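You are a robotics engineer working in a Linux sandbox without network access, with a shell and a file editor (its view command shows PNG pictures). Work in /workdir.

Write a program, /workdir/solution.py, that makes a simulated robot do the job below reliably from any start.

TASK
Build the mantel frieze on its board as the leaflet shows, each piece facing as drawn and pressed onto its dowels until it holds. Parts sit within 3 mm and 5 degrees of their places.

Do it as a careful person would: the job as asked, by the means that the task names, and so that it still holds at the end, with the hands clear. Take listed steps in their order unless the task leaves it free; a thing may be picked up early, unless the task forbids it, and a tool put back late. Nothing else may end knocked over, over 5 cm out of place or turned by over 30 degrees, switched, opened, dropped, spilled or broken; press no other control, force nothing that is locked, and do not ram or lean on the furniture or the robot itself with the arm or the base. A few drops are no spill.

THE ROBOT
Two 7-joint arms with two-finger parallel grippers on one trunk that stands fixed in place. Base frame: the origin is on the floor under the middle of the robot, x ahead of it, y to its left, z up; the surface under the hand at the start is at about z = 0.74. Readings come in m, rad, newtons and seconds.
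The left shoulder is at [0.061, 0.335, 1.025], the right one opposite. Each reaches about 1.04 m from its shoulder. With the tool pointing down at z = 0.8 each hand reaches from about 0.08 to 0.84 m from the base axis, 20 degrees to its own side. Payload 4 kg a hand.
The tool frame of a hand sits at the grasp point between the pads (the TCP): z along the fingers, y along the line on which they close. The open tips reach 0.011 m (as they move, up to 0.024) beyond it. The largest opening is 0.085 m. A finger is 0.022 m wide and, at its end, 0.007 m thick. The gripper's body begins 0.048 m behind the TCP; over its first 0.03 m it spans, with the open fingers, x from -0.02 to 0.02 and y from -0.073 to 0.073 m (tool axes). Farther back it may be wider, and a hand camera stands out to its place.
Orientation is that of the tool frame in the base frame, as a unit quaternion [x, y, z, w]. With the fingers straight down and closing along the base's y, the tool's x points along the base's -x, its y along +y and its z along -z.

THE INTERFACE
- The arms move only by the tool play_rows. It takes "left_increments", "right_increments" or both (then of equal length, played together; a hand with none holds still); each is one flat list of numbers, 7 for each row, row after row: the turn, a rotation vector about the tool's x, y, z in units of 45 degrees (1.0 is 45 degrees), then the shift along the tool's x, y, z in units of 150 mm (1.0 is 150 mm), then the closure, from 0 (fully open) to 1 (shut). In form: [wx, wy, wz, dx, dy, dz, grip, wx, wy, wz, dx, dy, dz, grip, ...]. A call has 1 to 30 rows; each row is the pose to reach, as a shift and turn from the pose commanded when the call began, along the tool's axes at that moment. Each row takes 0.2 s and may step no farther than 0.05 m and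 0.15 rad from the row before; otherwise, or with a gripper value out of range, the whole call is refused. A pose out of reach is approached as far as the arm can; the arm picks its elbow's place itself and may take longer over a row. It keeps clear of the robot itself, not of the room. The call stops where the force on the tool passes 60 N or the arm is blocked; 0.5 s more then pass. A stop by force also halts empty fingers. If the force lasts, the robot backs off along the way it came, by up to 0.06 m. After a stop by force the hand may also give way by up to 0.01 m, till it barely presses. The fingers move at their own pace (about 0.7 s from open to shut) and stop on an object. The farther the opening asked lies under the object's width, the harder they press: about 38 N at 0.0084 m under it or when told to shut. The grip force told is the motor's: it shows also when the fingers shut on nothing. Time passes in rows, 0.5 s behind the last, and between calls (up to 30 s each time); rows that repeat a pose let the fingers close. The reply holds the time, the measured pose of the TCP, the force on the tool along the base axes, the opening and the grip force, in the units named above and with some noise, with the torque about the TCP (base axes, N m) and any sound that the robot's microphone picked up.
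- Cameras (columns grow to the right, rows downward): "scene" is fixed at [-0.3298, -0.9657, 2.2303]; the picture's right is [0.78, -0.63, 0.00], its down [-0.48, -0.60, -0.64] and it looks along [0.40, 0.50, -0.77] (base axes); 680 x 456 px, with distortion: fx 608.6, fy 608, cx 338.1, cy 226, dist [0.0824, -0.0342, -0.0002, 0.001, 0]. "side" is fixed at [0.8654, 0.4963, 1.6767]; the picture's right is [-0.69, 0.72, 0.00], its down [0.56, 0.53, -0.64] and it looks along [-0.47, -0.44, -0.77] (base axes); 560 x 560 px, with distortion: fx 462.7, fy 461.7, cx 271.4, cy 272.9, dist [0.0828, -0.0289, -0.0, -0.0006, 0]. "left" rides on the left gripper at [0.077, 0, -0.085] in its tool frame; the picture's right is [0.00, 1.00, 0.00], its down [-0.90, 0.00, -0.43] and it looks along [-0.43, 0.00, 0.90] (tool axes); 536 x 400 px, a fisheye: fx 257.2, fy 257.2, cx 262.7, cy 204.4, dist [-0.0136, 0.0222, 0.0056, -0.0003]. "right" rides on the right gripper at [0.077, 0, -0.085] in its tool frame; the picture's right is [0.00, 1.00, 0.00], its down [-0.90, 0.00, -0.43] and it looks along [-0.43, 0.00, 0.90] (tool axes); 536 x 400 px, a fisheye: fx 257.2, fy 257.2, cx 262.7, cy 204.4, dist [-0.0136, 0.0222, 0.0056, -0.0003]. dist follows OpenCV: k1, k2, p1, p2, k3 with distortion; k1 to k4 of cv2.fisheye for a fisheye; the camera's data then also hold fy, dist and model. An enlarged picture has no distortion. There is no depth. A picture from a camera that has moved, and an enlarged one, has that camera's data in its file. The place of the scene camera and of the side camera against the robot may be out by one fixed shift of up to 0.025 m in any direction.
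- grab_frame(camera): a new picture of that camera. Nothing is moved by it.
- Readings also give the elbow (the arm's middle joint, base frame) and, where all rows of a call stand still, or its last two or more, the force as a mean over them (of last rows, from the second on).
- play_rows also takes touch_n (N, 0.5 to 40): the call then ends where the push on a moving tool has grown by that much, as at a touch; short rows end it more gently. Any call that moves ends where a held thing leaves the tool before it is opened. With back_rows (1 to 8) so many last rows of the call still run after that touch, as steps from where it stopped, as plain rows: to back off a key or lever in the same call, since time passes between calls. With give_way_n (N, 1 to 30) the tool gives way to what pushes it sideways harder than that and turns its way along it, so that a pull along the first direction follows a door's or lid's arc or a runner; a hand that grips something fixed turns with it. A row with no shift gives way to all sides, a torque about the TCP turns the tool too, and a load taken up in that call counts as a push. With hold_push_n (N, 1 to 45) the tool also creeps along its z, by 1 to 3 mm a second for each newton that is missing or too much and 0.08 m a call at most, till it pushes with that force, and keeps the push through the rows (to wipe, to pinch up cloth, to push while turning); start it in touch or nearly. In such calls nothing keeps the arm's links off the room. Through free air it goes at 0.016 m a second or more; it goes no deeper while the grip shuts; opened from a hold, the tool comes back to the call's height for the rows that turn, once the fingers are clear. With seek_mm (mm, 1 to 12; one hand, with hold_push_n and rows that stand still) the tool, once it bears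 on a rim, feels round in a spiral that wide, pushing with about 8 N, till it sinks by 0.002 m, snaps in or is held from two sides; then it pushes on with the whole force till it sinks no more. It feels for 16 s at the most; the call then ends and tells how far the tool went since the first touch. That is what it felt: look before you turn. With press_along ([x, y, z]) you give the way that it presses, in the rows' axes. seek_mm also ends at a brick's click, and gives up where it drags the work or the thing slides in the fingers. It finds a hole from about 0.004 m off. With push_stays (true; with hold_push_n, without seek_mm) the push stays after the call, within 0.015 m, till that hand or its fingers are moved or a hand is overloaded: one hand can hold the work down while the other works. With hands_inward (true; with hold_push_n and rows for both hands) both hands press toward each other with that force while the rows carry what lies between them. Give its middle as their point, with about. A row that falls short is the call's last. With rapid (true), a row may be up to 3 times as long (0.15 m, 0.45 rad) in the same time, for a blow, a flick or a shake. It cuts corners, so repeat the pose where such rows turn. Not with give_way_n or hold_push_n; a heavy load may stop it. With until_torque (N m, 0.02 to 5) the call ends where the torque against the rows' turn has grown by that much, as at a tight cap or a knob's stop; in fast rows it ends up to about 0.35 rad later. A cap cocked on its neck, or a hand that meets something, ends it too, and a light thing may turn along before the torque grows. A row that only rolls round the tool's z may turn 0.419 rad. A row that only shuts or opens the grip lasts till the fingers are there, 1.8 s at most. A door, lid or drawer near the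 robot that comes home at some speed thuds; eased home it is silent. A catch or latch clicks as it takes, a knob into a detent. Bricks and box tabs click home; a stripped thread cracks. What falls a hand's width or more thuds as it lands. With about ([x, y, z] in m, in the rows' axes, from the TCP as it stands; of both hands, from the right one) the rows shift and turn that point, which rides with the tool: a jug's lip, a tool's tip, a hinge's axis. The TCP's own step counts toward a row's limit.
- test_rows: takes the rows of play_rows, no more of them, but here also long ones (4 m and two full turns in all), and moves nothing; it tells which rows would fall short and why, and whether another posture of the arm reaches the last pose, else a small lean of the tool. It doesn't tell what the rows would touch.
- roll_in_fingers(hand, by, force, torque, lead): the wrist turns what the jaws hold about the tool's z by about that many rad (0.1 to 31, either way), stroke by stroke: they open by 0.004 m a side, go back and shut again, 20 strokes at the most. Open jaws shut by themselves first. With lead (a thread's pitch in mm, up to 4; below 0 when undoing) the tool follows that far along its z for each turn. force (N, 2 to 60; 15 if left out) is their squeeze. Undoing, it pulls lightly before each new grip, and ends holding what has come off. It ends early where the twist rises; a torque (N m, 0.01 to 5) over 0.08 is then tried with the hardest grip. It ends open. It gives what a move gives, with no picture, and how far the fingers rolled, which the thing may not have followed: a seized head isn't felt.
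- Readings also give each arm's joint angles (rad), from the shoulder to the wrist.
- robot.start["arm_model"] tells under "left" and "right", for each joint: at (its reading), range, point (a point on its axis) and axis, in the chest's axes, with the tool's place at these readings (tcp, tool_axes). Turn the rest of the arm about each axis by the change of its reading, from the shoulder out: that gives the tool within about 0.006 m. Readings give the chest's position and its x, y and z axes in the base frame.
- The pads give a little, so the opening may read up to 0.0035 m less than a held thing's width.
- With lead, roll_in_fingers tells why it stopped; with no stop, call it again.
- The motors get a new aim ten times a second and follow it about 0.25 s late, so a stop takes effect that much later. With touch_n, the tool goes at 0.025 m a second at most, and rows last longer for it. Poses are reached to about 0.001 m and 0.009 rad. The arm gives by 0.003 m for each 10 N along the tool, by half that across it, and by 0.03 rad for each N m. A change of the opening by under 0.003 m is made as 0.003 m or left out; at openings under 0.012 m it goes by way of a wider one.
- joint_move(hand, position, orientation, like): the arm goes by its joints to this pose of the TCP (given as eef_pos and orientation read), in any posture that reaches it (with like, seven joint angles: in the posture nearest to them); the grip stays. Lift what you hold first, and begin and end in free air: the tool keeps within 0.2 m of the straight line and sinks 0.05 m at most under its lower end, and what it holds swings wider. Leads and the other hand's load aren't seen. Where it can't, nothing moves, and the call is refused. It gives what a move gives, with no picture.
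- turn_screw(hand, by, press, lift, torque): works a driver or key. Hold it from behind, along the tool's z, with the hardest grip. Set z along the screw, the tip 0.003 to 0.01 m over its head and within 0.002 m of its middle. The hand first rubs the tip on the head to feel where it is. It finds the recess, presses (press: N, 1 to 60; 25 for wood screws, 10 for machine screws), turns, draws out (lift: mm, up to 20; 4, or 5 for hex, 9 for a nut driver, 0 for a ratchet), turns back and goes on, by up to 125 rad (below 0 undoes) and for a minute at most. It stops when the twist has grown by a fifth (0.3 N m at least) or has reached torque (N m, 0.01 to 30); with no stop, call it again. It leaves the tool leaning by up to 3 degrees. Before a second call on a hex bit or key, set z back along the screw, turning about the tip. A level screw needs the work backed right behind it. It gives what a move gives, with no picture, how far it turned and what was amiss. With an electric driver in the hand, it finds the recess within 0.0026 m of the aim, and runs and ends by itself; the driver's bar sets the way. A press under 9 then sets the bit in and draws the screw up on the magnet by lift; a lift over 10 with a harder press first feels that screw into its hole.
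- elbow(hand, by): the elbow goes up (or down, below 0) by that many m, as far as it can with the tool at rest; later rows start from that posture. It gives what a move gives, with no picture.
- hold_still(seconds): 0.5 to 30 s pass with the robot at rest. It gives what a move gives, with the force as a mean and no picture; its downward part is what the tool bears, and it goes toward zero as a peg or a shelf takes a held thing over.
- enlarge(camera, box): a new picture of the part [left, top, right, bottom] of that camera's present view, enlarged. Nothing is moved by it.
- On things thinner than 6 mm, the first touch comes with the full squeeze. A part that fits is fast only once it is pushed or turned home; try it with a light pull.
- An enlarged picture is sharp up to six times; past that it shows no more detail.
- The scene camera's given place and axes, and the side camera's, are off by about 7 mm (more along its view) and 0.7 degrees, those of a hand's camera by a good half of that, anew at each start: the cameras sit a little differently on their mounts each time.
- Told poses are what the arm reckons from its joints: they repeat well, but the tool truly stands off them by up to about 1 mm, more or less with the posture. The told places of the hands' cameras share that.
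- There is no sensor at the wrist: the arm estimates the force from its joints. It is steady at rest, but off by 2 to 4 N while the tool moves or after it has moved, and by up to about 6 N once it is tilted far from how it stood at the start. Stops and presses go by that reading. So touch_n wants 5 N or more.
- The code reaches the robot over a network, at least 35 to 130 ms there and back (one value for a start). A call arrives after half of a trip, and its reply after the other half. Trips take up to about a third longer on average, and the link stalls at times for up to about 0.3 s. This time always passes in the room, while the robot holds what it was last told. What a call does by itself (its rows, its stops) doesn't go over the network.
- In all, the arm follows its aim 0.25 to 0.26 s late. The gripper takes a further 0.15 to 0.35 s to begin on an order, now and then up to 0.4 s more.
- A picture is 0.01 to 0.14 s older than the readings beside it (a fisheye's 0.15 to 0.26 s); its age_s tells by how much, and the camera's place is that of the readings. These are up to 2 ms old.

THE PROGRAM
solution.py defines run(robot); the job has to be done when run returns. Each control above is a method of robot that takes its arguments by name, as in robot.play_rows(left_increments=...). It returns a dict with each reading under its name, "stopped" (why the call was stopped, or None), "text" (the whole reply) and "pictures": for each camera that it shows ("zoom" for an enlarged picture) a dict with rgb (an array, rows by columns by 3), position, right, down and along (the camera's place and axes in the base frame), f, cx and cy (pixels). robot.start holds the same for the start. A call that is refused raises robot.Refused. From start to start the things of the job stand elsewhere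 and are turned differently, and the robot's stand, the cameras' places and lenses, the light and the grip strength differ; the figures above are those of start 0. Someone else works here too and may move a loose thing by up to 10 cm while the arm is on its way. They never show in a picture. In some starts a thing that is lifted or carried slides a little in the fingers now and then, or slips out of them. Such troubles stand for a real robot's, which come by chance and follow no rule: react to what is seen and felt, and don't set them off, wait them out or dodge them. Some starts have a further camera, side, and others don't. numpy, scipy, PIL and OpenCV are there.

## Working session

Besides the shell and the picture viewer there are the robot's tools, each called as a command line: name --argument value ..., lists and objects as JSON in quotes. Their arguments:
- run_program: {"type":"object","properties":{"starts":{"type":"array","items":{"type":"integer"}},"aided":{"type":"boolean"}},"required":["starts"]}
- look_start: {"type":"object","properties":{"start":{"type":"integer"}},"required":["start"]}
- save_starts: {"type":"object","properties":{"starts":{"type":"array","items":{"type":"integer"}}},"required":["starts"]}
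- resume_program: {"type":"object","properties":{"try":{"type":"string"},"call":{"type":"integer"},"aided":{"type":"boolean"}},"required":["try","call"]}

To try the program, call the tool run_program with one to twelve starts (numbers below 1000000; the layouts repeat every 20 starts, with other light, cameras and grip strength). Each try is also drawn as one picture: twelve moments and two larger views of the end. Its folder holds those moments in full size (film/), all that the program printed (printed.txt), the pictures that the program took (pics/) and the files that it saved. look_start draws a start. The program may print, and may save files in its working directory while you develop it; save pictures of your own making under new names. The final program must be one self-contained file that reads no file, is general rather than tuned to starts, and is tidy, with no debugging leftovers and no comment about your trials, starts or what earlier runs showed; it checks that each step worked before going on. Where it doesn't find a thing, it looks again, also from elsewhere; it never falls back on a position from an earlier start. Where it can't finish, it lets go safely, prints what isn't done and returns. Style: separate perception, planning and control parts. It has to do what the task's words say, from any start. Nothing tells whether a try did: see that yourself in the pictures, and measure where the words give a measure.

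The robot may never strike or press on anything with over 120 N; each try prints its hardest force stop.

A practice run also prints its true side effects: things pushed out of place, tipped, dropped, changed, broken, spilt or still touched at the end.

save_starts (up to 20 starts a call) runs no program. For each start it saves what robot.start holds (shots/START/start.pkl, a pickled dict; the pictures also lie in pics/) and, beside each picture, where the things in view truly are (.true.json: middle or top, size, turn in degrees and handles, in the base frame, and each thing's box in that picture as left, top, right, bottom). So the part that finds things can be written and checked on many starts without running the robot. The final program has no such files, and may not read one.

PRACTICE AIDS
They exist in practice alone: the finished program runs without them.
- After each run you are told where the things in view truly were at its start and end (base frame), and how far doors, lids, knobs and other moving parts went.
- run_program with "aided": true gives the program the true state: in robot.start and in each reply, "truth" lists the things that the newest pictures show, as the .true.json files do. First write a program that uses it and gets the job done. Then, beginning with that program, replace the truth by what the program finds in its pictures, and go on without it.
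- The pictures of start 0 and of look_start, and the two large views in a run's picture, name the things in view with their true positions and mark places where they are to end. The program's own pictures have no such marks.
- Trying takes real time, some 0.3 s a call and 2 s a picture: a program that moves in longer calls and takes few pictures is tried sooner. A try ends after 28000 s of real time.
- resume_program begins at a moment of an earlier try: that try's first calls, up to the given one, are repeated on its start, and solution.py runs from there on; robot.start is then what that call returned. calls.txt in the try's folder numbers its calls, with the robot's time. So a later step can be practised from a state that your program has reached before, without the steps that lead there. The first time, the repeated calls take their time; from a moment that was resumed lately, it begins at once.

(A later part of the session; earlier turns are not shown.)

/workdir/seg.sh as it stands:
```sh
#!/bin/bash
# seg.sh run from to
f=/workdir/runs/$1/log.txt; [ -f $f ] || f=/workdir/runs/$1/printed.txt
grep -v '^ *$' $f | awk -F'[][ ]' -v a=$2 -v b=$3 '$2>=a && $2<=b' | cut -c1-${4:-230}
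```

run_program --starts '[92,93,94,95,96,97,98,99,100,101,102,103]'

```text
start 92: the program ran to its end; ended at 1306 s after 712 calls; force stops 0; side effects: none; picture: runs/045_start92/film.png
truly, at the start (base frame, m): grooved block middle [0.494, 0.369, 0.748], turned 14.0 degrees; grooved block middle [0.462, 0.284, 0.748], turned 100.0 degrees; grooved block middle [0.549, 0.494, 0.748], turned 8.0 degrees; grooved block middle [0.643, 0.313, 0.748], turned 23.0 degrees; round rosette middle [0.422, 0.46, 0.747], turned 81.0 degrees; round rosette middle [0.39, 0.372, 0.747], turned -17.0 degrees; round rosette middle [0.671, 0.421, 0.747], turned 148.0 degrees; dark flat band middle [0.31, 0.024, 0.751], turned -92.0 degrees; toothed strip middle [0.553, -0.381, 0.748], turned -41.0 degrees; toothed strip middle [0.369, -0.499, 0.748], turned 96.0 degrees; toothed strip middle [0.473, -0.364, 0.748], turned 90.0 degrees; toothed strip middle [0.414, -0.292, 0.748], turned 141.0 degrees; rounded moulding middle [0.368, 0.018, 0.753], turned -93.0 degrees; tall block middle [0.345, -0.394, 0.747], turned -143.0 degrees; tall block middle [0.505, -0.287, 0.747], turned -91.0 degrees; tall block middle [0.475, -0.51, 0.747], turned -178.0 degrees
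truly, at the end (base frame, m): grooved block middle [0.552, -0.06, 0.767], turned -90.0 degrees; grooved block middle [0.552, 0.18, 0.767], turned -90.0 degrees; grooved block middle [0.552, 0.06, 0.767], turned -90.0 degrees; grooved block middle [0.552, -0.18, 0.767], turned -90.0 degrees; round rosette middle [0.552, 0.0, 0.765], turned 54.0 degrees; round rosette middle [0.552, -0.12, 0.765], turned -46.0 degrees; round rosette middle [0.552, 0.12, 0.765], turned 121.0 degrees; dark flat band middle [0.509, 0.0, 0.769], turned -90.0 degrees; toothed strip middle [0.49, -0.18, 0.766], turned -90.0 degrees; toothed strip middle [0.49, -0.06, 0.766], turned -90.0 degrees; toothed strip middle [0.49, 0.06, 0.766], turned -90.0 degrees; toothed strip middle [0.49, 0.18, 0.766], turned -90.0 degrees; rounded moulding middle [0.596, 0.0, 0.771], turned -90.0 degrees; tall block middle [0.611, 0.18, 0.775], turned -90.0 degrees; tall block middle [0.611, -0.18, 0.775], turned -90.0 degrees; tall block middle [0.611, 0.06, 0.775], turned 90.0 degrees
973s END 18 hold; ['4314141', (241, 'redo -0'), (401, 'toothed strip is not where it was')] slides [684] stuck [238, 245, 386, 424]

start 93: the program ran to its end; ended at 1390 s after 744 calls; force stops 0; side effects: none; picture: runs/045_start93/film.png
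truly, at the start (base frame, m): grooved block middle [0.428, 0.443, 0.748], turned 136.0 degrees; grooved block middle [0.805, 0.234, 0.748], turned 103.0 degrees; grooved block middle [0.609, 0.426, 0.748], turned 30.0 degrees; grooved block middle [0.614, 0.254, 0.748], turned 1.0 degrees; round rosette middle [0.447, 0.258, 0.747], turned 58.0 degrees; round rosette middle [0.419, 0.345, 0.747], turned 113.0 degrees; round rosette middle [0.519, 0.349, 0.747], turned 128.0 degrees; dark flat band middle [0.353, -0.074, 0.751], turned -87.0 degrees; toothed strip middle [0.376, -0.503, 0.748], turned -139.0 degrees; toothed strip middle [0.613, -0.466, 0.748], turned 66.0 degrees; toothed strip middle [0.714, -0.39, 0.748], turned 108.0 degrees; toothed strip middle [0.491, -0.362, 0.748], turned 130.0 degrees; rounded moulding middle [0.415, -0.053, 0.753], turned -88.0 degrees; tall block middle [0.571, -0.364, 0.747], turned -78.0 degrees; tall block middle [0.371, -0.387, 0.747], turned 97.0 degrees; tall block middle [0.801, -0.298, 0.747], turned 115.0 degrees
truly, at the end (base frame, m): grooved block middle [0.602, -0.23, 0.767], turned -90.0 degrees; grooved block middle [0.602, 0.13, 0.767], turned -90.0 degrees; grooved block middle [0.602, -0.11, 0.767], turned -90.0 degrees; grooved block middle [0.602, 0.01, 0.767], turned -90.0 degrees; round rosette middle [0.602, -0.05, 0.765], turned 61.0 degrees; round rosette middle [0.602, 0.07, 0.765], turned 109.0 degrees; round rosette middle [0.602, -0.17, 0.765], turned 129.0 degrees; dark flat band middle [0.559, -0.05, 0.769], turned -90.0 degrees; toothed strip middle [0.54, -0.23, 0.766], turned -90.0 degrees; toothed strip middle [0.54, 0.01, 0.766], turned -90.0 degrees; toothed strip middle [0.54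, -0.11, 0.766], turned -90.0 degrees; toothed strip middle [0.54, 0.13, 0.766], turned -90.0 degrees; rounded moulding middle [0.646, -0.05, 0.771], turned -90.0 degrees; tall block middle [0.661, -0.23, 0.775], turned -90.0 degrees; tall block middle [0.661, -0.11, 0.775], turned -90.0 degrees; tall block middle [0.661, 0.13, 0.775], turned -90.0 degrees
1030s END 18 hold; ['4324041', (57, 'grooved block is not where it was')] slides [601] stuck [337, 430, 513, 623]

start 94: the program ran to its end; ended at 1439 s after 802 calls; force stops 0; side effects: none; picture: runs/045_start94/film.png
truly, at the start (base frame, m): grooved block middle [0.438, 0.384, 0.748], turned 138.0 degrees; grooved block middle [0.559, 0.31, 0.748], turned 55.0 degrees; grooved block middle [0.659, 0.352, 0.748], turned 177.0 degrees; grooved block middle [0.823, 0.256, 0.748], turned 116.0 degrees; round rosette middle [0.376, 0.502, 0.747], turned -74.0 degrees; round rosette middle [0.467, 0.257, 0.747], turned 161.0 degrees; round rosette middle [0.495, 0.491, 0.747], turned 42.0 degrees; dark flat band middle [0.366, 0.008, 0.751], turned -92.0 degrees; toothed strip middle [0.516, -0.332, 0.748], turned -13.0 degrees; toothed strip middle [0.541, -0.394, 0.748], turned -89.0 degrees; toothed strip middle [0.614, -0.291, 0.748], turned 104.0 degrees; toothed strip middle [0.655, -0.459, 0.748], turned -162.0 degrees; rounded moulding middle [0.407, -0.008, 0.753], turned -90.0 degrees; tall block middle [0.366, -0.409, 0.747], turned 21.0 degrees; tall block middle [0.826, -0.277, 0.747], turned -10.0 degrees; tall block middle [0.702, -0.322, 0.747], turned -78.0 degrees
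truly, at the end (base frame, m): grooved block middle [0.602, -0.18, 0.767], turned -90.0 degrees; grooved block middle [0.602, -0.06, 0.767], turned -90.0 degrees; grooved block middle [0.602, 0.18, 0.767], turned -90.0 degrees; grooved block middle [0.602, 0.06, 0.767], turned -90.0 degrees; round rosette middle [0.602, -0.12, 0.765], turned -73.0 degrees; round rosette middle [0.602, 0.12, 0.765], turned 163.0 degrees; round rosette middle [0.602, 0.0, 0.765], turned -13.0 degrees; dark flat band middle [0.559, 0.0, 0.769], turned -90.0 degrees; toothed strip middle [0.54, -0.18, 0.766], turned -90.0 degrees; toothed strip middle [0.54, -0.06, 0.766], turned -90.0 degrees; toothed strip middle [0.54, 0.06, 0.766], turned -90.0 degrees; toothed strip middle [0.54, 0.18, 0.766], turned -90.0 degrees; rounded moulding middle [0.646, 0.0, 0.771], turned -90.0 degrees; tall block middle [0.661, -0.18, 0.775], turned -90.0 degrees; tall block middle [0.661, 0.18, 0.775], turned -90.0 degrees; tall block middle [0.661, 0.06, 0.775], turned 90.0 degrees
1058s END 18 hold; ['4314141', (192, 'rosette has slid too far in fingers'), (271, 'rosette slipped out'), (376, 'redo -0'), (411, 'redo 0'), (656, 'tall block slipped out'), (701, 'drag')] slides [600] stuck [250, 373, 408, 697]

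start 95: the program ran to its end; ended at 1352 s after 744 calls; force stops 0; side effects: none; picture: runs/045_start95/film.png
truly, at the start (base frame, m): grooved block middle [0.427, 0.287, 0.748], turned -168.0 degrees; grooved block middle [0.513, 0.23, 0.748], turned -19.0 degrees; grooved block middle [0.761, 0.262, 0.748], turned 118.0 degrees; grooved block middle [0.659, 0.232, 0.748], turned -84.0 degrees; round rosette middle [0.563, 0.42, 0.747], turned 168.0 degrees; round rosette middle [0.674, 0.318, 0.747], turned -106.0 degrees; round rosette middle [0.529, 0.342, 0.747], turned -60.0 degrees; dark flat band middle [0.352, -0.076, 0.751], turned -88.0 degrees; toothed strip middle [0.484, -0.396, 0.748], turned 81.0 degrees; toothed strip middle [0.371, -0.43, 0.748], turned -178.0 degrees; toothed strip middle [0.467, -0.491, 0.748], turned 11.0 degrees; toothed strip middle [0.629, -0.338, 0.748], turned 28.0 degrees; rounded moulding middle [0.414, -0.082, 0.753], turned -92.0 degrees; tall block middle [0.702, -0.538, 0.747], turned -178.0 degrees; tall block middle [0.378, -0.372, 0.747], turned 62.0 degrees; tall block middle [0.734, 0.016, 0.757], turned 96.0 degrees
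truly, at the end (base frame, m): grooved block middle [0.602, 0.13, 0.767], turned -90.0 degrees; grooved block middle [0.602, 0.01, 0.767], turned -90.0 degrees; grooved block middle [0.602, -0.23, 0.767], turned -90.0 degrees; grooved block middle [0.602, -0.11, 0.767], turned -90.0 degrees; round rosette middle [0.602, 0.07, 0.765], turned 132.0 degrees; round rosette middle [0.602, -0.17, 0.765], turned -136.0 degrees; round rosette middle [0.602, -0.05, 0.765], turned -91.0 degrees; dark flat band middle [0.559, -0.05, 0.769], turned -90.0 degrees; toothed strip middle [0.54, 0.13, 0.766], turned -90.0 degrees; toothed strip middle [0.54, 0.01, 0.766], turned -90.0 degrees; toothed strip middle [0.54, -0.23, 0.766], turned -90.0 degrees; toothed strip middle [0.54, -0.11, 0.766], turned -90.0 degrees; rounded moulding middle [0.646, -0.05, 0.771], turned -90.0 degrees; tall block middle [0.661, 0.01, 0.775], turned -90.0 degrees; tall block middle [0.661, -0.11, 0.775], turned -90.0 degrees; tall block middle [0.661, 0.13, 0.775], turned 90.0 degrees
1036s END 18 hold; ['4324041', (208, 'rosette slipped out'), (323, 'toothed strip slipped in fingers'), (324, 'toothed strip slipped out'), (443, 'redo 0'), (509, 'tall block slipped out'), (570, 'tall block slipped out')] slides [291, 342] stuck [164, 381, 440, 447]

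start 96: the program ran to its end; ended at 1541 s after 816 calls; force stops 0; side effects: none; picture: runs/045_start96/film.png
truly, at the start (base frame, m): grooved block middle [0.535, 0.411, 0.748], turned -34.0 degrees; grooved block middle [0.811, 0.474, 0.748], turned 82.0 degrees; grooved block middle [0.574, 0.606, 0.748], turned 56.0 degrees; grooved block middle [0.701, 0.501, 0.748], turned 19.0 degrees; round rosette middle [0.364, 0.488, 0.747], turned 141.0 degrees; round rosette middle [0.53, 0.501, 0.747], turned -112.0 degrees; round rosette middle [0.463, 0.624, 0.747], turned -37.0 degrees; dark flat band middle [0.377, 0.108, 0.751], turned -92.0 degrees; toothed strip middle [0.47, -0.207, 0.748], turned 101.0 degrees; toothed strip middle [0.38, -0.193, 0.748], turned -148.0 degrees; toothed strip middle [0.566, -0.199, 0.748], turned 167.0 degrees; toothed strip middle [0.507, -0.281, 0.748], turned -50.0 degrees; rounded moulding middle [0.416, 0.1, 0.753], turned -90.0 degrees; tall block middle [0.388, -0.336, 0.747], turned -175.0 degrees; tall block middle [0.607, -0.345, 0.747], turned 158.0 degrees; tall block middle [0.746, -0.163, 0.747], turned 58.0 degrees
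truly, at the end (base frame, m): grooved block middle [0.602, -0.08, 0.767], turned -90.0 degrees; grooved block middle [0.602, 0.16, 0.767], turned -90.0 degrees; grooved block middle [0.602, 0.28, 0.767], turned -90.0 degrees; grooved block middle [0.602, 0.04, 0.767], turned -90.0 degrees; round rosette middle [0.602, 0.1, 0.765], turned 110.0 degrees; round rosette middle [0.602, 0.22, 0.765], turned -143.0 degrees; round rosette middle [0.602, -0.02, 0.765], turned -105.0 degrees; dark flat band middle [0.559, 0.1, 0.769], turned -90.0 degrees; toothed strip middle [0.54, 0.16, 0.766], turned -90.0 degrees; toothed strip middle [0.54, 0.28, 0.766], turned -90.0 degrees; toothed strip middle [0.54, 0.04, 0.766], turned -90.0 degrees; toothed strip middle [0.54, -0.08, 0.766], turned -90.0 degrees; rounded moulding middle [0.646, 0.1, 0.771], turned -90.0 degrees; tall block middle [0.661, 0.16, 0.775], turned -90.0 degrees; tall block middle [0.661, 0.28, 0.775], turned -90.0 degrees; tall block middle [0.661, 0.04, 0.775], turned -90.0 degrees
1135s END 18 hold; ['4324041', (91, 'grooved block slipped out'), (337, 'redo -0'), (345, 'redo -0'), (414, 'redo -0'), (606, 'redo -0'), (697, 'tall block slipped out'), (728, 'tall block slipped out')] slides [790] stuck [207, 334, 342, 348, 380, 411, 418, 603, 658, 773]

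start 97: the program ran to its end; ended at 1404 s after 749 calls; force stops 0; side effects: none; picture: runs/045_start97/film.png
truly, at the start (base frame, m): grooved block middle [0.481, 0.3, 0.748], turned -166.0 degrees; grooved block middle [0.59, 0.264, 0.748], turned 46.0 degrees; grooved block middle [0.688, 0.339, 0.748], turned -99.0 degrees; grooved block middle [0.605, 0.428, 0.748], turned -172.0 degrees; round rosette middle [0.771, 0.281, 0.747], turned -77.0 degrees; round rosette middle [0.524, 0.383, 0.747], turned -23.0 degrees; round rosette middle [0.441, 0.429, 0.747], turned -177.0 degrees; dark flat band middle [0.416, -0.123, 0.751], turned -95.0 degrees; toothed strip middle [0.817, -0.331, 0.748], turned 20.0 degrees; toothed strip middle [0.604, -0.326, 0.748], turned -10.0 degrees; toothed strip middle [0.73, -0.507, 0.748], turned 48.0 degrees; toothed strip middle [0.65, -0.454, 0.748], turned -57.0 degrees; rounded moulding middle [0.467, 0.014, 0.753], turned -90.0 degrees; tall block middle [0.444, -0.428, 0.747], turned -105.0 degrees; tall block middle [0.53, -0.315, 0.747], turned 60.0 degrees; tall block middle [0.728, -0.288, 0.757], turned -1.0 degrees
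truly, at the end (base frame, m): grooved block middle [0.652, -0.23, 0.767], turned -90.0 degrees; grooved block middle [0.652, 0.01, 0.767], turned -90.0 degrees; grooved block middle [0.652, 0.13, 0.767], turned -90.0 degrees; grooved block middle [0.652, -0.11, 0.767], turned -90.0 degrees; round rosette middle [0.652, -0.17, 0.765], turned -105.0 degrees; round rosette middle [0.652, 0.07, 0.765], turned -27.0 degrees; round rosette middle [0.652, -0.05, 0.765], turned -174.0 degrees; dark flat band middle [0.609, -0.05, 0.769], turned -90.0 degrees; toothed strip middle [0.59, 0.13, 0.766], turned -90.0 degrees; toothed strip middle [0.59, -0.23, 0.766], turned -90.0 degrees; toothed strip middle [0.59, 0.01, 0.766], turned -90.0 degrees; toothed strip middle [0.59, -0.11, 0.766], turned -90.0 degrees; rounded moulding middle [0.696, -0.05, 0.771], turned -90.0 degrees; tall block middle [0.711, -0.11, 0.775], turned 90.0 degrees; tall block middle [0.711, -0.23, 0.775], turned 90.0 degrees; tall block middle [0.711, 0.13, 0.775], turned 90.0 degrees
1031s END 18 hold; ['4324041', (58, 'grooved block is not where it was'), (132, 'grooved block slipped out'), (361, 'redo -0')] slides [271] stuck [323, 358, 391]

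start 98: the program ran to its end; ended at 1297 s after 743 calls; force stops 0; side effects: none; picture: runs/045_start98/film.png
truly, at the start (base frame, m): grooved block middle [0.637, 0.295, 0.748], turned 64.0 degrees; grooved block middle [0.429, 0.251, 0.748], turned 165.0 degrees; grooved block middle [0.655, 0.466, 0.748], turned -84.0 degrees; grooved block middle [0.434, 0.436, 0.748], turned 121.0 degrees; round rosette middle [0.751, 0.243, 0.747], turned -145.0 degrees; round rosette middle [0.393, 0.349, 0.747], turned -119.0 degrees; round rosette middle [0.578, 0.386, 0.747], turned 16.0 degrees; dark flat band middle [0.379, -0.034, 0.751], turned -90.0 degrees; toothed strip middle [0.457, -0.38, 0.748], turned 8.0 degrees; toothed strip middle [0.772, -0.338, 0.748], turned -1.0 degrees; toothed strip middle [0.537, -0.355, 0.748], turned 1.0 degrees; toothed strip middle [0.681, -0.322, 0.748], turned 82.0 degrees; rounded moulding middle [0.416, -0.05, 0.753], turned -90.0 degrees; tall block middle [0.377, -0.308, 0.747], turned 82.0 degrees; tall block middle [0.56, -0.464, 0.747], turned -28.0 degrees; tall block middle [0.466, -0.542, 0.747], turned -64.0 degrees
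truly, at the end (base frame, m): grooved block middle [0.602, -0.231, 0.767], turned -90.0 degrees; grooved block middle [0.602, 0.129, 0.767], turned -90.0 degrees; grooved block middle [0.602, -0.111, 0.767], turned -90.0 degrees; grooved block middle [0.602, 0.009, 0.767], turned -90.0 degrees; round rosette middle [0.602, -0.171, 0.765], turned -172.0 degrees; round rosette middle [0.602, 0.069, 0.765], turned -119.0 degrees; round rosette middle [0.602, -0.051, 0.765], turned -15.0 degrees; dark flat band middle [0.559, -0.051, 0.769], turned -90.0 degrees; toothed strip middle [0.54, -0.231, 0.766], turned -90.0 degrees; toothed strip middle [0.54, 0.009, 0.766], turned -90.0 degrees; toothed strip middle [0.54, -0.111, 0.766], turned -90.0 degrees; toothed strip middle [0.54, 0.129, 0.766], turned -90.0 degrees; rounded moulding middle [0.646, -0.051, 0.771], turned -90.0 degrees; tall block middle [0.661, 0.129, 0.775], turned -90.0 degrees; tall block middle [0.661, -0.111, 0.775], turned 90.0 degrees; tall block middle [0.661, 0.009, 0.775], turned -90.0 degrees
994s END 18 hold; ['4324041', (340, 'redo -0'), (436, 'redo 0')] slides [] stuck [157, 299, 337, 344, 374, 433, 439]

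start 99: the program ran to its end; ended at 1638 s after 864 calls; force stops 0; side effects: none; picture: runs/045_start99/film.png
truly, at the start (base frame, m): grooved block middle [0.331, 0.515, 0.748], turned -38.0 degrees; grooved block middle [0.416, 0.393, 0.748], turned 171.0 degrees; grooved block middle [0.624, 0.59, 0.748], turned 12.0 degrees; grooved block middle [0.584, 0.423, 0.748], turned 90.0 degrees; round rosette middle [0.306, 0.389, 0.747], turned 109.0 degrees; round rosette middle [0.462, 0.604, 0.747], turned 1.0 degrees; round rosette middle [0.732, 0.389, 0.747], turned 85.0 degrees; dark flat band middle [0.304, 0.11, 0.751], turned -90.0 degrees; toothed strip middle [0.505, -0.407, 0.748], turned 42.0 degrees; toothed strip middle [0.38, -0.211, 0.748], turned -70.0 degrees; toothed strip middle [0.615, -0.323, 0.748], turned -157.0 degrees; toothed strip middle [0.419, -0.345, 0.748], turned 47.0 degrees; rounded moulding middle [0.366, 0.1, 0.753], turned -90.0 degrees; tall block middle [0.31, -0.18, 0.747], turned -101.0 degrees; tall block middle [0.494, -0.21, 0.747], turned 179.0 degrees; tall block middle [0.692, -0.409, 0.747], turned 88.0 degrees
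truly, at the end (base frame, m): grooved block middle [0.552, -0.08, 0.767], turned -90.0 degrees; grooved block middle [0.552, 0.28, 0.767], turned -90.0 degrees; grooved block middle [0.552, 0.16, 0.767], turned -90.0 degrees; grooved block middle [0.552, 0.04, 0.767], turned -90.0 degrees; round rosette middle [0.552, 0.1, 0.765], turned 46.0 degrees; round rosette middle [0.552, -0.02, 0.765], turned -61.0 degrees; round rosette middle [0.552, 0.22, 0.765], turned 35.0 degrees; dark flat band middle [0.51, 0.1, 0.769], turned -90.0 degrees; toothed strip middle [0.49, 0.16, 0.766], turned -90.0 degrees; toothed strip middle [0.49, -0.08, 0.766], turned -90.0 degrees; toothed strip middle [0.491, 0.28, 0.766], turned -90.0 degrees; toothed strip middle [0.49, 0.04, 0.766], turned -90.0 degrees; rounded moulding middle [0.596, 0.1, 0.771], turned -90.0 degrees; tall block middle [0.611, 0.28, 0.775], turned -90.0 degrees; tall block middle [0.611, 0.04, 0.775], turned -90.0 degrees; tall block middle [0.611, 0.16, 0.775], turned -90.0 degrees
1177s END 18 hold; ['4314141', (115, 'grooved block is not where it was'), (626, 'redo -1'), (668, 'tall block slipped out'), (729, 'redo -0'), (802, 'redo 0')] slides [552, 655, 774] stuck [361, 623, 726, 733, 799, 806]

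start 100: the program ran to its end; ended at 1412 s after 740 calls; force stops 0; side effects: none; picture: runs/045_start100/film.png
truly, at the start (base frame, m): grooved block middle [0.431, 0.452, 0.748], turned 136.0 degrees; grooved block middle [0.504, 0.3, 0.748], turned -140.0 degrees; grooved block middle [0.604, 0.337, 0.748], turned 129.0 degrees; grooved block middle [0.641, 0.247, 0.748], turned 71.0 degrees; round rosette middle [0.4, 0.275, 0.747], turned -64.0 degrees; round rosette middle [0.327, 0.229, 0.747], turned 8.0 degrees; round rosette middle [0.354, 0.353, 0.747], turned -95.0 degrees; dark flat band middle [0.314, -0.102, 0.751], turned -86.0 degrees; toothed strip middle [0.403, -0.549, 0.748], turned -167.0 degrees; toothed strip middle [0.606, -0.428, 0.748], turned 157.0 degrees; toothed strip middle [0.514, -0.381, 0.748], turned 69.0 degrees; toothed strip middle [0.509, -0.468, 0.748], turned 102.0 degrees; rounded moulding middle [0.364, -0.044, 0.753], turned -89.0 degrees; tall block middle [0.71, -0.381, 0.747], turned 68.0 degrees; tall block middle [0.415, -0.344, 0.747], turned 162.0 degrees; tall block middle [0.403, -0.448, 0.747], turned -140.0 degrees
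truly, at the end (base frame, m): grooved block middle [0.552, -0.23, 0.767], turned -90.0 degrees; grooved block middle [0.552, 0.01, 0.767], turned -90.0 degrees; grooved block middle [0.552, 0.13, 0.767], turned -91.0 degrees; grooved block middle [0.552, -0.11, 0.767], turned -90.0 degrees; round rosette middle [0.552, 0.07, 0.765], turned -62.0 degrees; round rosette middle [0.552, -0.17, 0.765], turned -23.0 degrees; round rosette middle [0.552, -0.05, 0.765], turned -127.0 degrees; dark flat band middle [0.509, -0.05, 0.769], turned -90.0 degrees; toothed strip middle [0.49, -0.23, 0.766], turned -90.0 degrees; toothed strip middle [0.49, -0.11, 0.766], turned -90.0 degrees; toothed strip middle [0.49, 0.13, 0.766], turned -90.0 degrees; toothed strip middle [0.49, 0.01, 0.766], turned -90.0 degrees; rounded moulding middle [0.596, -0.05, 0.771], turned -90.0 degrees; tall block middle [0.611, 0.13, 0.775], turned -90.0 degrees; tall block middle [0.611, 0.01, 0.775], turned -90.0 degrees; tall block middle [0.611, -0.23, 0.775], turned -90.0 degrees
1056s END 18 hold; ['4314141', (93, 'grooved block slipped out'), (531, 'redo 0')] slides [166, 333, 464, 607, 678] stuck [528, 629]

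start 101: the program ran to its end; ended at 1459 s after 795 calls; force stops 0; side effects: none; picture: runs/045_start101/film.png
truly, at the start (base frame, m): grooved block middle [0.501, 0.646, 0.748], turned -91.0 degrees; grooved block middle [0.55, 0.392, 0.748], turned -90.0 degrees; grooved block middle [0.738, 0.544, 0.748], turned 102.0 degrees; grooved block middle [0.745, 0.384, 0.748], turned -132.0 degrees; round rosette middle [0.409, 0.365, 0.747], turned 1.0 degrees; round rosette middle [0.654, 0.441, 0.747], turned -125.0 degrees; round rosette middle [0.6, 0.576, 0.747], turned 9.0 degrees; dark flat band middle [0.36, 0.075, 0.751], turned -89.0 degrees; toothed strip middle [0.581, -0.319, 0.748], turned 64.0 degrees; toothed strip middle [0.7, -0.191, 0.748], turned -123.0 degrees; toothed strip middle [0.427, -0.397, 0.748], turned -28.0 degrees; toothed strip middle [0.631, -0.171, 0.748], turned 6.0 degrees; rounded moulding middle [0.408, 0.08, 0.753], turned -91.0 degrees; tall block middle [0.574, -0.157, 0.747], turned -105.0 degrees; tall block middle [0.511, -0.21, 0.747], turned 176.0 degrees; tall block middle [0.504, -0.365, 0.747], turned 48.0 degrees
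truly, at the end (base frame, m): grooved block middle [0.602, -0.08, 0.767], turned -90.0 degrees; grooved block middle [0.602, 0.28, 0.767], turned -90.0 degrees; grooved block middle [0.602, 0.04, 0.767], turned -90.0 degrees; grooved block middle [0.602, 0.16, 0.767], turned -90.0 degrees; round rosette middle [0.602, -0.02, 0.765], turned 5.0 degrees; round rosette middle [0.602, 0.1, 0.765], turned -149.0 degrees; round rosette middle [0.602, 0.22, 0.765], turned -23.0 degrees; dark flat band middle [0.559, 0.1, 0.769], turned -90.0 degrees; toothed strip middle [0.54, 0.16, 0.766], turned -90.0 degrees; toothed strip middle [0.54, 0.04, 0.766], turned -90.0 degrees; toothed strip middle [0.54, 0.28, 0.766], turned -90.0 degrees; toothed strip middle [0.54, -0.08, 0.766], turned -90.0 degrees; rounded moulding middle [0.646, 0.1, 0.771], turned -90.0 degrees; tall block middle [0.661, -0.08, 0.775], turned -90.0 degrees; tall block middle [0.661, 0.28, 0.775], turned -90.0 degrees; tall block middle [0.661, 0.16, 0.775], turned -90.0 degrees
1109s END 18 hold; ['4324041', (203, 'rosette is not where it was'), (331, 'redo 0'), (339, 'redo 0'), (435, 'redo 0'), (443, 'redo 1'), (451, 'redo 0'), (459, 'redo 1'), (459, 'toothed strip does not go onto its dowels')] slides [152, 620] stuck [254, 328, 336, 399, 432, 440, 448, 456, 695]

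start 102: the program ran to its end; ended at 1374 s after 757 calls; force stops 0; side effects: none; picture: runs/045_start102/film.png
truly, at the start (base frame, m): grooved block middle [0.692, 0.363, 0.748], turned -139.0 degrees; grooved block middle [0.546, 0.347, 0.748], turned -10.0 degrees; grooved block middle [0.453, 0.288, 0.748], turned -7.0 degrees; grooved block middle [0.642, 0.472, 0.748], turned 165.0 degrees; round rosette middle [0.373, 0.219, 0.747], turned 49.0 degrees; round rosette middle [0.391, 0.413, 0.747], turned 83.0 degrees; round rosette middle [0.634, 0.225, 0.747], turned 132.0 degrees; dark flat band middle [0.323, -0.085, 0.751], turned -91.0 degrees; toothed strip middle [0.625, -0.543, 0.748], turned -124.0 degrees; toothed strip middle [0.356, -0.415, 0.748], turned 88.0 degrees; toothed strip middle [0.314, -0.432, 0.748], turned 88.0 degrees; toothed strip middle [0.741, -0.344, 0.748], turned 142.0 degrees; rounded moulding middle [0.366, -0.05, 0.753], turned -90.0 degrees; tall block middle [0.497, -0.477, 0.747], turned 38.0 degrees; tall block middle [0.424, -0.366, 0.747], turned 152.0 degrees; tall block middle [0.394, -0.493, 0.747], turned 76.0 degrees
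truly, at the end (base frame, m): grooved block middle [0.552, 0.13, 0.767], turned -90.0 degrees; grooved block middle [0.552, 0.01, 0.767], turned -90.0 degrees; grooved block middle [0.552, -0.11, 0.767], turned -90.0 degrees; grooved block middle [0.552, -0.23, 0.767], turned -90.0 degrees; round rosette middle [0.552, -0.17, 0.765], turned 20.0 degrees; round rosette middle [0.552, 0.07, 0.765], turned 55.0 degrees; round rosette middle [0.552, -0.05, 0.765], turned 100.0 degrees; dark flat band middle [0.509, -0.05, 0.769], turned -90.0 degrees; toothed strip middle [0.49, -0.23, 0.766], turned -90.0 degrees; toothed strip middle [0.49, 0.01, 0.766], turned -90.0 degrees; toothed strip middle [0.49, 0.13, 0.766], turned -90.0 degrees; toothed strip middle [0.49, -0.11, 0.766], turned -90.0 degrees; rounded moulding middle [0.596, -0.05, 0.771], turned -90.0 degrees; tall block middle [0.611, -0.23, 0.775], turned 90.0 degrees; tall block middle [0.611, 0.01, 0.775], turned -90.0 degrees; tall block middle [0.611, -0.11, 0.775], turned -90.0 degrees
1010s END 18 hold; ['4314141', (404, 'toothed strip is not where it was'), (433, 'redo 0'), (674, 'tall block slipped out')] slides [597, 631] stuck [430, 653]

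start 103: the program ran to its end; ended at 1250 s after 690 calls; force stops 0; side effects: none; picture: runs/045_start103/film.png
truly, at the start (base frame, m): grooved block middle [0.594, 0.531, 0.748], turned 18.0 degrees; grooved block middle [0.371, 0.387, 0.748], turned 169.0 degrees; grooved block middle [0.487, 0.384, 0.748], turned -69.0 degrees; grooved block middle [0.704, 0.41, 0.748], turned -107.0 degrees; round rosette middle [0.291, 0.392, 0.747], turned -36.0 degrees; round rosette middle [0.438, 0.586, 0.747], turned 177.0 degrees; round rosette middle [0.358, 0.517, 0.747], turned 130.0 degrees; dark flat band middle [0.26, 0.061, 0.751], turned -90.0 degrees; toothed strip middle [0.632, -0.22, 0.748], turned -41.0 degrees; toothed strip middle [0.244, -0.187, 0.748], turned 179.0 degrees; toothed strip middle [0.264, -0.293, 0.748], turned -177.0 degrees; toothed strip middle [0.557, -0.407, 0.748], turned 96.0 degrees; rounded moulding middle [0.302, 0.026, 0.753], turned -90.0 degrees; tall block middle [0.442, -0.279, 0.747], turned -125.0 degrees; tall block middle [0.351, -0.276, 0.747], turned 174.0 degrees; tall block middle [0.348, -0.361, 0.747], turned 138.0 degrees
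truly, at the end (base frame, m): grooved block middle [0.502, -0.13, 0.767], turned -90.0 degrees; grooved block middle [0.502, 0.11, 0.767], turned -90.0 degrees; grooved block middle [0.502, 0.23, 0.767], turned -90.0 degrees; grooved block middle [0.502, -0.01, 0.767], turned -90.0 degrees; round rosette middle [0.502, -0.07, 0.765], turned -68.0 degrees; round rosette middle [0.502, 0.05, 0.765], turned 113.0 degrees; round rosette middle [0.502, 0.17, 0.765], turned 106.0 degrees; dark flat band middle [0.459, 0.05, 0.769], turned -90.0 degrees; toothed strip middle [0.44, -0.13, 0.766], turned -90.0 degrees; toothed strip middle [0.44, 0.23, 0.766], turned -90.0 degrees; toothed strip middle [0.44, 0.11, 0.766], turned -90.0 degrees; toothed strip middle [0.44, -0.01, 0.766], turned -90.0 degrees; rounded moulding middle [0.545, 0.05, 0.771], turned -90.0 degrees; tall block middle [0.561, -0.13, 0.775], turned -90.0 degrees; tall block middle [0.561, 0.23, 0.775], turned -90.0 degrees; tall block middle [0.561, 0.11, 0.775], turned -90.0 degrees
937s END 18 hold; ['4314141', (383, 'redo 1')] slides [375, 383, 444, 665] stuck [316, 348, 380, 413]
```

```bash
cd /workdir; ls runs/045_start92/film; python3 -c "
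import cv2; print(cv2.imread('runs/045_start92/film.png').shape)"; ./seg.sh 045_start101 415 500 200; ./seg.sh 045_start94 180 200 200;  ./seg.sh 045_start94 690 730 200
```

```text
00_0s.png
01_50s.png
02_100s.png
03_172s.png
04_238s.png
05_331s.png
06_409s.png
07_568s.png
08_777s.png
09_963s.png
10_1128s.png
11_1306s.png
(1000, 1280, 3)
[417 770s 616] track True 0.66 -0.7 -0.4 -0.7 -0.0 0.1 -0.1
[421 776s 619]   picked w48.1 [ 1.6  2.2 -1.1]
[424 785s 627]   held 0.66 slide -0.9 0.0 0.6 -0.1 -0.5 0.2 | at -5.1 0.3 35.7 -0.1 0.6 -0.2 |  B 0.5 0.0 -0.3 0.1 0.0 0.1
[427 788s 631]   held 0.55 slide 0.0 -0.0 0.5 0.2 -1.6 0.2 | at -2.5 0.4 9.5 0.5 1.5 0.1 |  B 0.1 0.1 -0.0 -0.0 0.0 0.1
[432 797s 639]   slide STUCK  789.5:-5,-4,7 789.3:-2,-1,6 789.2:-2,-1,6
[433 797s 640]   held 0.62 slide 0.2 0.1 -0.2 0.1 -0.3 -0.1 | at -0.9 -0.1 4.7 -0.1 0.1 -0.2 |  B 0.3 0.4 0.1 -0.0 0.0 0.1
[435 799s 642]   held 0.63 slide -0.1 -0.1 0.2 0.0 0.2 0.0 | at -0.6 -1.0 9.8 -0.3 0.1 -0.2 |  B 0.6 0.3 0.1 0.0 0.0 0.0
[435 799s 642]   board rise 0.5
[440 808s 650]   slide STUCK  789.3:-3,0,6 789.3:-3,0,6 789.2:-2,0,6
[441 808s 651]   held 0.60 slide 0.6 0.0 -0.5 -0.1 -1.5 0.0 | at -1.0 0.7 5.0 0.1 1.3 0.1 |  B 0.4 0.2 -0.0 -0.0 0.0 0.0
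[443 809s 653]   held 0.63 slide -0.4 -0.0 0.4 0.1 1.1 0.0 | at -0.7 -1.3 7.6 -0.2 0.4 -0.0 |  B 0.6 0.2 0.1 0.0 0.0 0.0
[443 809s 654]   board rise 0.5
[448 818s 662]   slide STUCK  790.3:-4,1,4 790.3:-4,1,3 790.3:-4,1,3
[449 818s 664]   held 0.62 slide 0.3 0.0 -0.4 -0.1 -0.1 0.1 | at -0.7 2.0 6.1 0.5 -0.2 0.1 |  B 0.7 0.6 0.3 -0.1 0.0 0.0
[451 820s 666]   held 0.65 slide -0.3 0.0 0.4 0.1 0.9 0.0 | at -0.5 1.1 10.2 0.4 -0.8 0.1 |  B 0.5 0.4 0.0 0.0 0.0 0.0
[451 820s 667]   board rise 0.5
[456 829s 675]   slide STUCK  790.2:-8,-1,7 790.0:-6,0,5 789.7:-6,0,5
[457 829s 676]   held 0.60 slide 0.5 0.0 -0.3 0.0 -1.7 0.0 | at -1.1 0.6 5.2 -0.1 1.8 0.1 |  B 0.6 0.2 0.1 -0.0 0.0 0.0
[459 831s 678]   held 0.64 slide -0.4 -0.0 0.3 0.2 1.5 -0.1 | at -0.6 -0.6 8.6 -0.3 0.7 0.0 |  B 0.6 0.4 0.2 0.0 0.0 0.0
[459 831s 678]   board rise 0.6
[459 831s 678] SETBACK the toothed strip does not go onto its dowels [49.7, 48.1]
[460 832s 680]    ROUTE gap [ 1 10 10 10 10 10 10 10 10 10 10 10 10 10 10]
[462 839s 685]    ! stopped in row 11 (right hand): touch None
[462 839s 685]   release 
[473 863s 699] refresh [0, 0, 1, 1, 0, 4, 1] toot0(0.418,0.374,30) 0.23
[473 863s 699] == checkpoint toothed strip
[475 867s 701] refresh [0, 0, 1, 1, 0, 4, 1] toot0(0.417,0.374,30) 0.21
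[475 867s 702] refresh [0, 0, 1, 1, 0, 4, 1] 
[475 867s 702] MOVE toothed strip left w48 tilt 0/0 to [0.547 0.281 0.758] slot q [-0.782  0.517 -0.538]
[477 872s 705] track True 0.81 0.3 0.1 0.4 -0.0 -0.1 0.1
[481 880s 708]   picked w48.1 [ 0.8  0.6 -0.9]
[483 883s 712]   held 0.82 slide 0.1 0.3 -0.1 -0.3 -0.1 -0.0 | at -1.1 0.3 35.8 0.7 -0.4 0.1 |  B 0.1 0.1 0.6 -0.1 0.0 0.1
[486 886s 716]   held 0.84 slide 0.0 0.0 -0.0 0.1 -0.3 0.1 | at -2.8 -0.1 10.7 -0.1 0.0 -0.4 |  B 0.1 0.2 0.7 -0.0 0.0 -0.1
[489 890s 719]   slide   782.0:0,1,4
[490 890s 720]   held 0.85 slide 0.0 -0.0 0.1 -0.1 -0.8 0.2 | at 0.9 -0.3 0.9 0.3 -1.0 0.1 |  B -0.0 0.4 0.6 0.0 0.0 -0.1
[490 890s 720]   release 
[499 904s 727]    ! None snap
[500 905s 728]   push True left tilt 8 z0 799.5  799.6:-1,-1,7 799.3:-3,0,16 798.6:-6,0,24
[500 905s 728] == checkpoint rounded moulding
[181 385s 330] refresh [0, 3, 1, 4, 1, 4, 1] rose0(0.495,0.491,153) 0.45
[181 385s 330] MOVE rosette left w42 tilt 0/0 to [0.602 0.12  0.758] slot q [-0.016  0.792  0.421]
[183 390s 333] track True 0.87 -0.2 -0.3 0.6 -0.1 -0.0 -2.8
[187 397s 336]   picked w40.8 [-0.3 -0.4 -1.9]
[189 401s 341]   held 0.66 slide 0.3 0.0 -2.9 -0.1 0.1 -0.0 | at 0.9 0.2 34.0 -0.0 -0.2 0.1 |  B 0.3 -0.7 0.1 0.0 -0.0 0.1
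[192 404s 344]   held 0.67 slide 0.4 -0.0 -0.6 -0.2 0.5 -0.0 | at 0.2 0.1 11.4 0.3 -0.5 -0.3 |  B 0.5 -0.7 0.1 0.1 -0.0 0.1
[192 404s 344] SETBACK the rosette has slid too far in the fingers [40.8, 85.2]
[195 411s 349]    ! stopped in row 8 (left hand): touch None
[195 411s 349]   release 
[690 1236s 920]   held 0.97 slide 0.4 -0.1 0.5 -0.1 0.3 -0.3 | at 3.1 -0.2 47.9 0.2 -0.7 0.3 |  B 0.9 -0.4 -0.1 -0.0 0.0 -0.1
[693 1240s 924]   held 0.87 slide -1.2 0.0 1.6 0.0 3.3 0.1 | at 2.7 -0.1 8.2 -0.1 -3.1 -0.4 |  B 1.0 -0.2 -0.0 -0.0 0.0 -0.0
[697 1247s 931]    ! None snap
[697 1247s 931]   slide STUCK  790.9:-6,-2,10 790.9:-4,-0,9 784.5:-1,2,0
[697 1247s 931]   release 
[699 1250s 933] == checkpoint tall block
[701 1254s 935] refresh [0, 0, 0, 0, 0, 1, 1] tall1(0.826,-0.278,-100) 0.12
[701 1254s 935] HANDOVER tall1(0.826,-0.278,-100) 0.12 None
[701 1254s 942] DRAG tall1(0.826,-0.278,-100) 0.12 ('right', '824.4 -280.0 780.0 -76.4 132.3 20.5', '-52.0 -30.0 0.0 0.0 0.0 0.0')
[706 1269s 948]    ! stopped in row 6 (right hand): touch None
[708 1274s 950]   dragged  779.5:2,4,4
[708 1274s 950] == checkpoint tall block
[710 1278s 953] refresh [0, 0, 0, 0, 0, 1, 1] tall1(0.790,-0.297,-100) 0.12
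[710 1278s 955] MOVE tall block right w48 tilt 40/50 to [ 0.414 -0.281  0.739] stage q [0.204 1.031 0.136]
[713 1288s 960] track True 1.00 -0.5 -0.4 0.2 0.1 0.0 0.0
[717 1295s 962]   picked w48.0 [-1.4  1.3  0.1]
[720 1302s 968]   held 1.00 slide -1.0 -0.1 0.9 0.2 -0.1 -0.2 | at -246.9 -98.7 16.9 -0.1 -0.3 90.0 | 
[722 1306s 970]   release 
[724 1308s 971] == checkpoint tall block
[726 1312s 974] refresh [0, 0, 0, 0, 0, 1, 1] tall0(0.414,-0.281,-90) 0.11
[726 1312s 974] MOVE tall block left w48 tilt 10/10 to [0.662 0.179 0.758] slot q [-0.34   0.307  0.597]
[728 1318s 976]    ROUTE gap [10 10 10 10 10 10 10 10 10 10 10 10 10 10 10 10 10 10 10 10 10 10 10 10 10 10 10 10 10 10  9  0]
```

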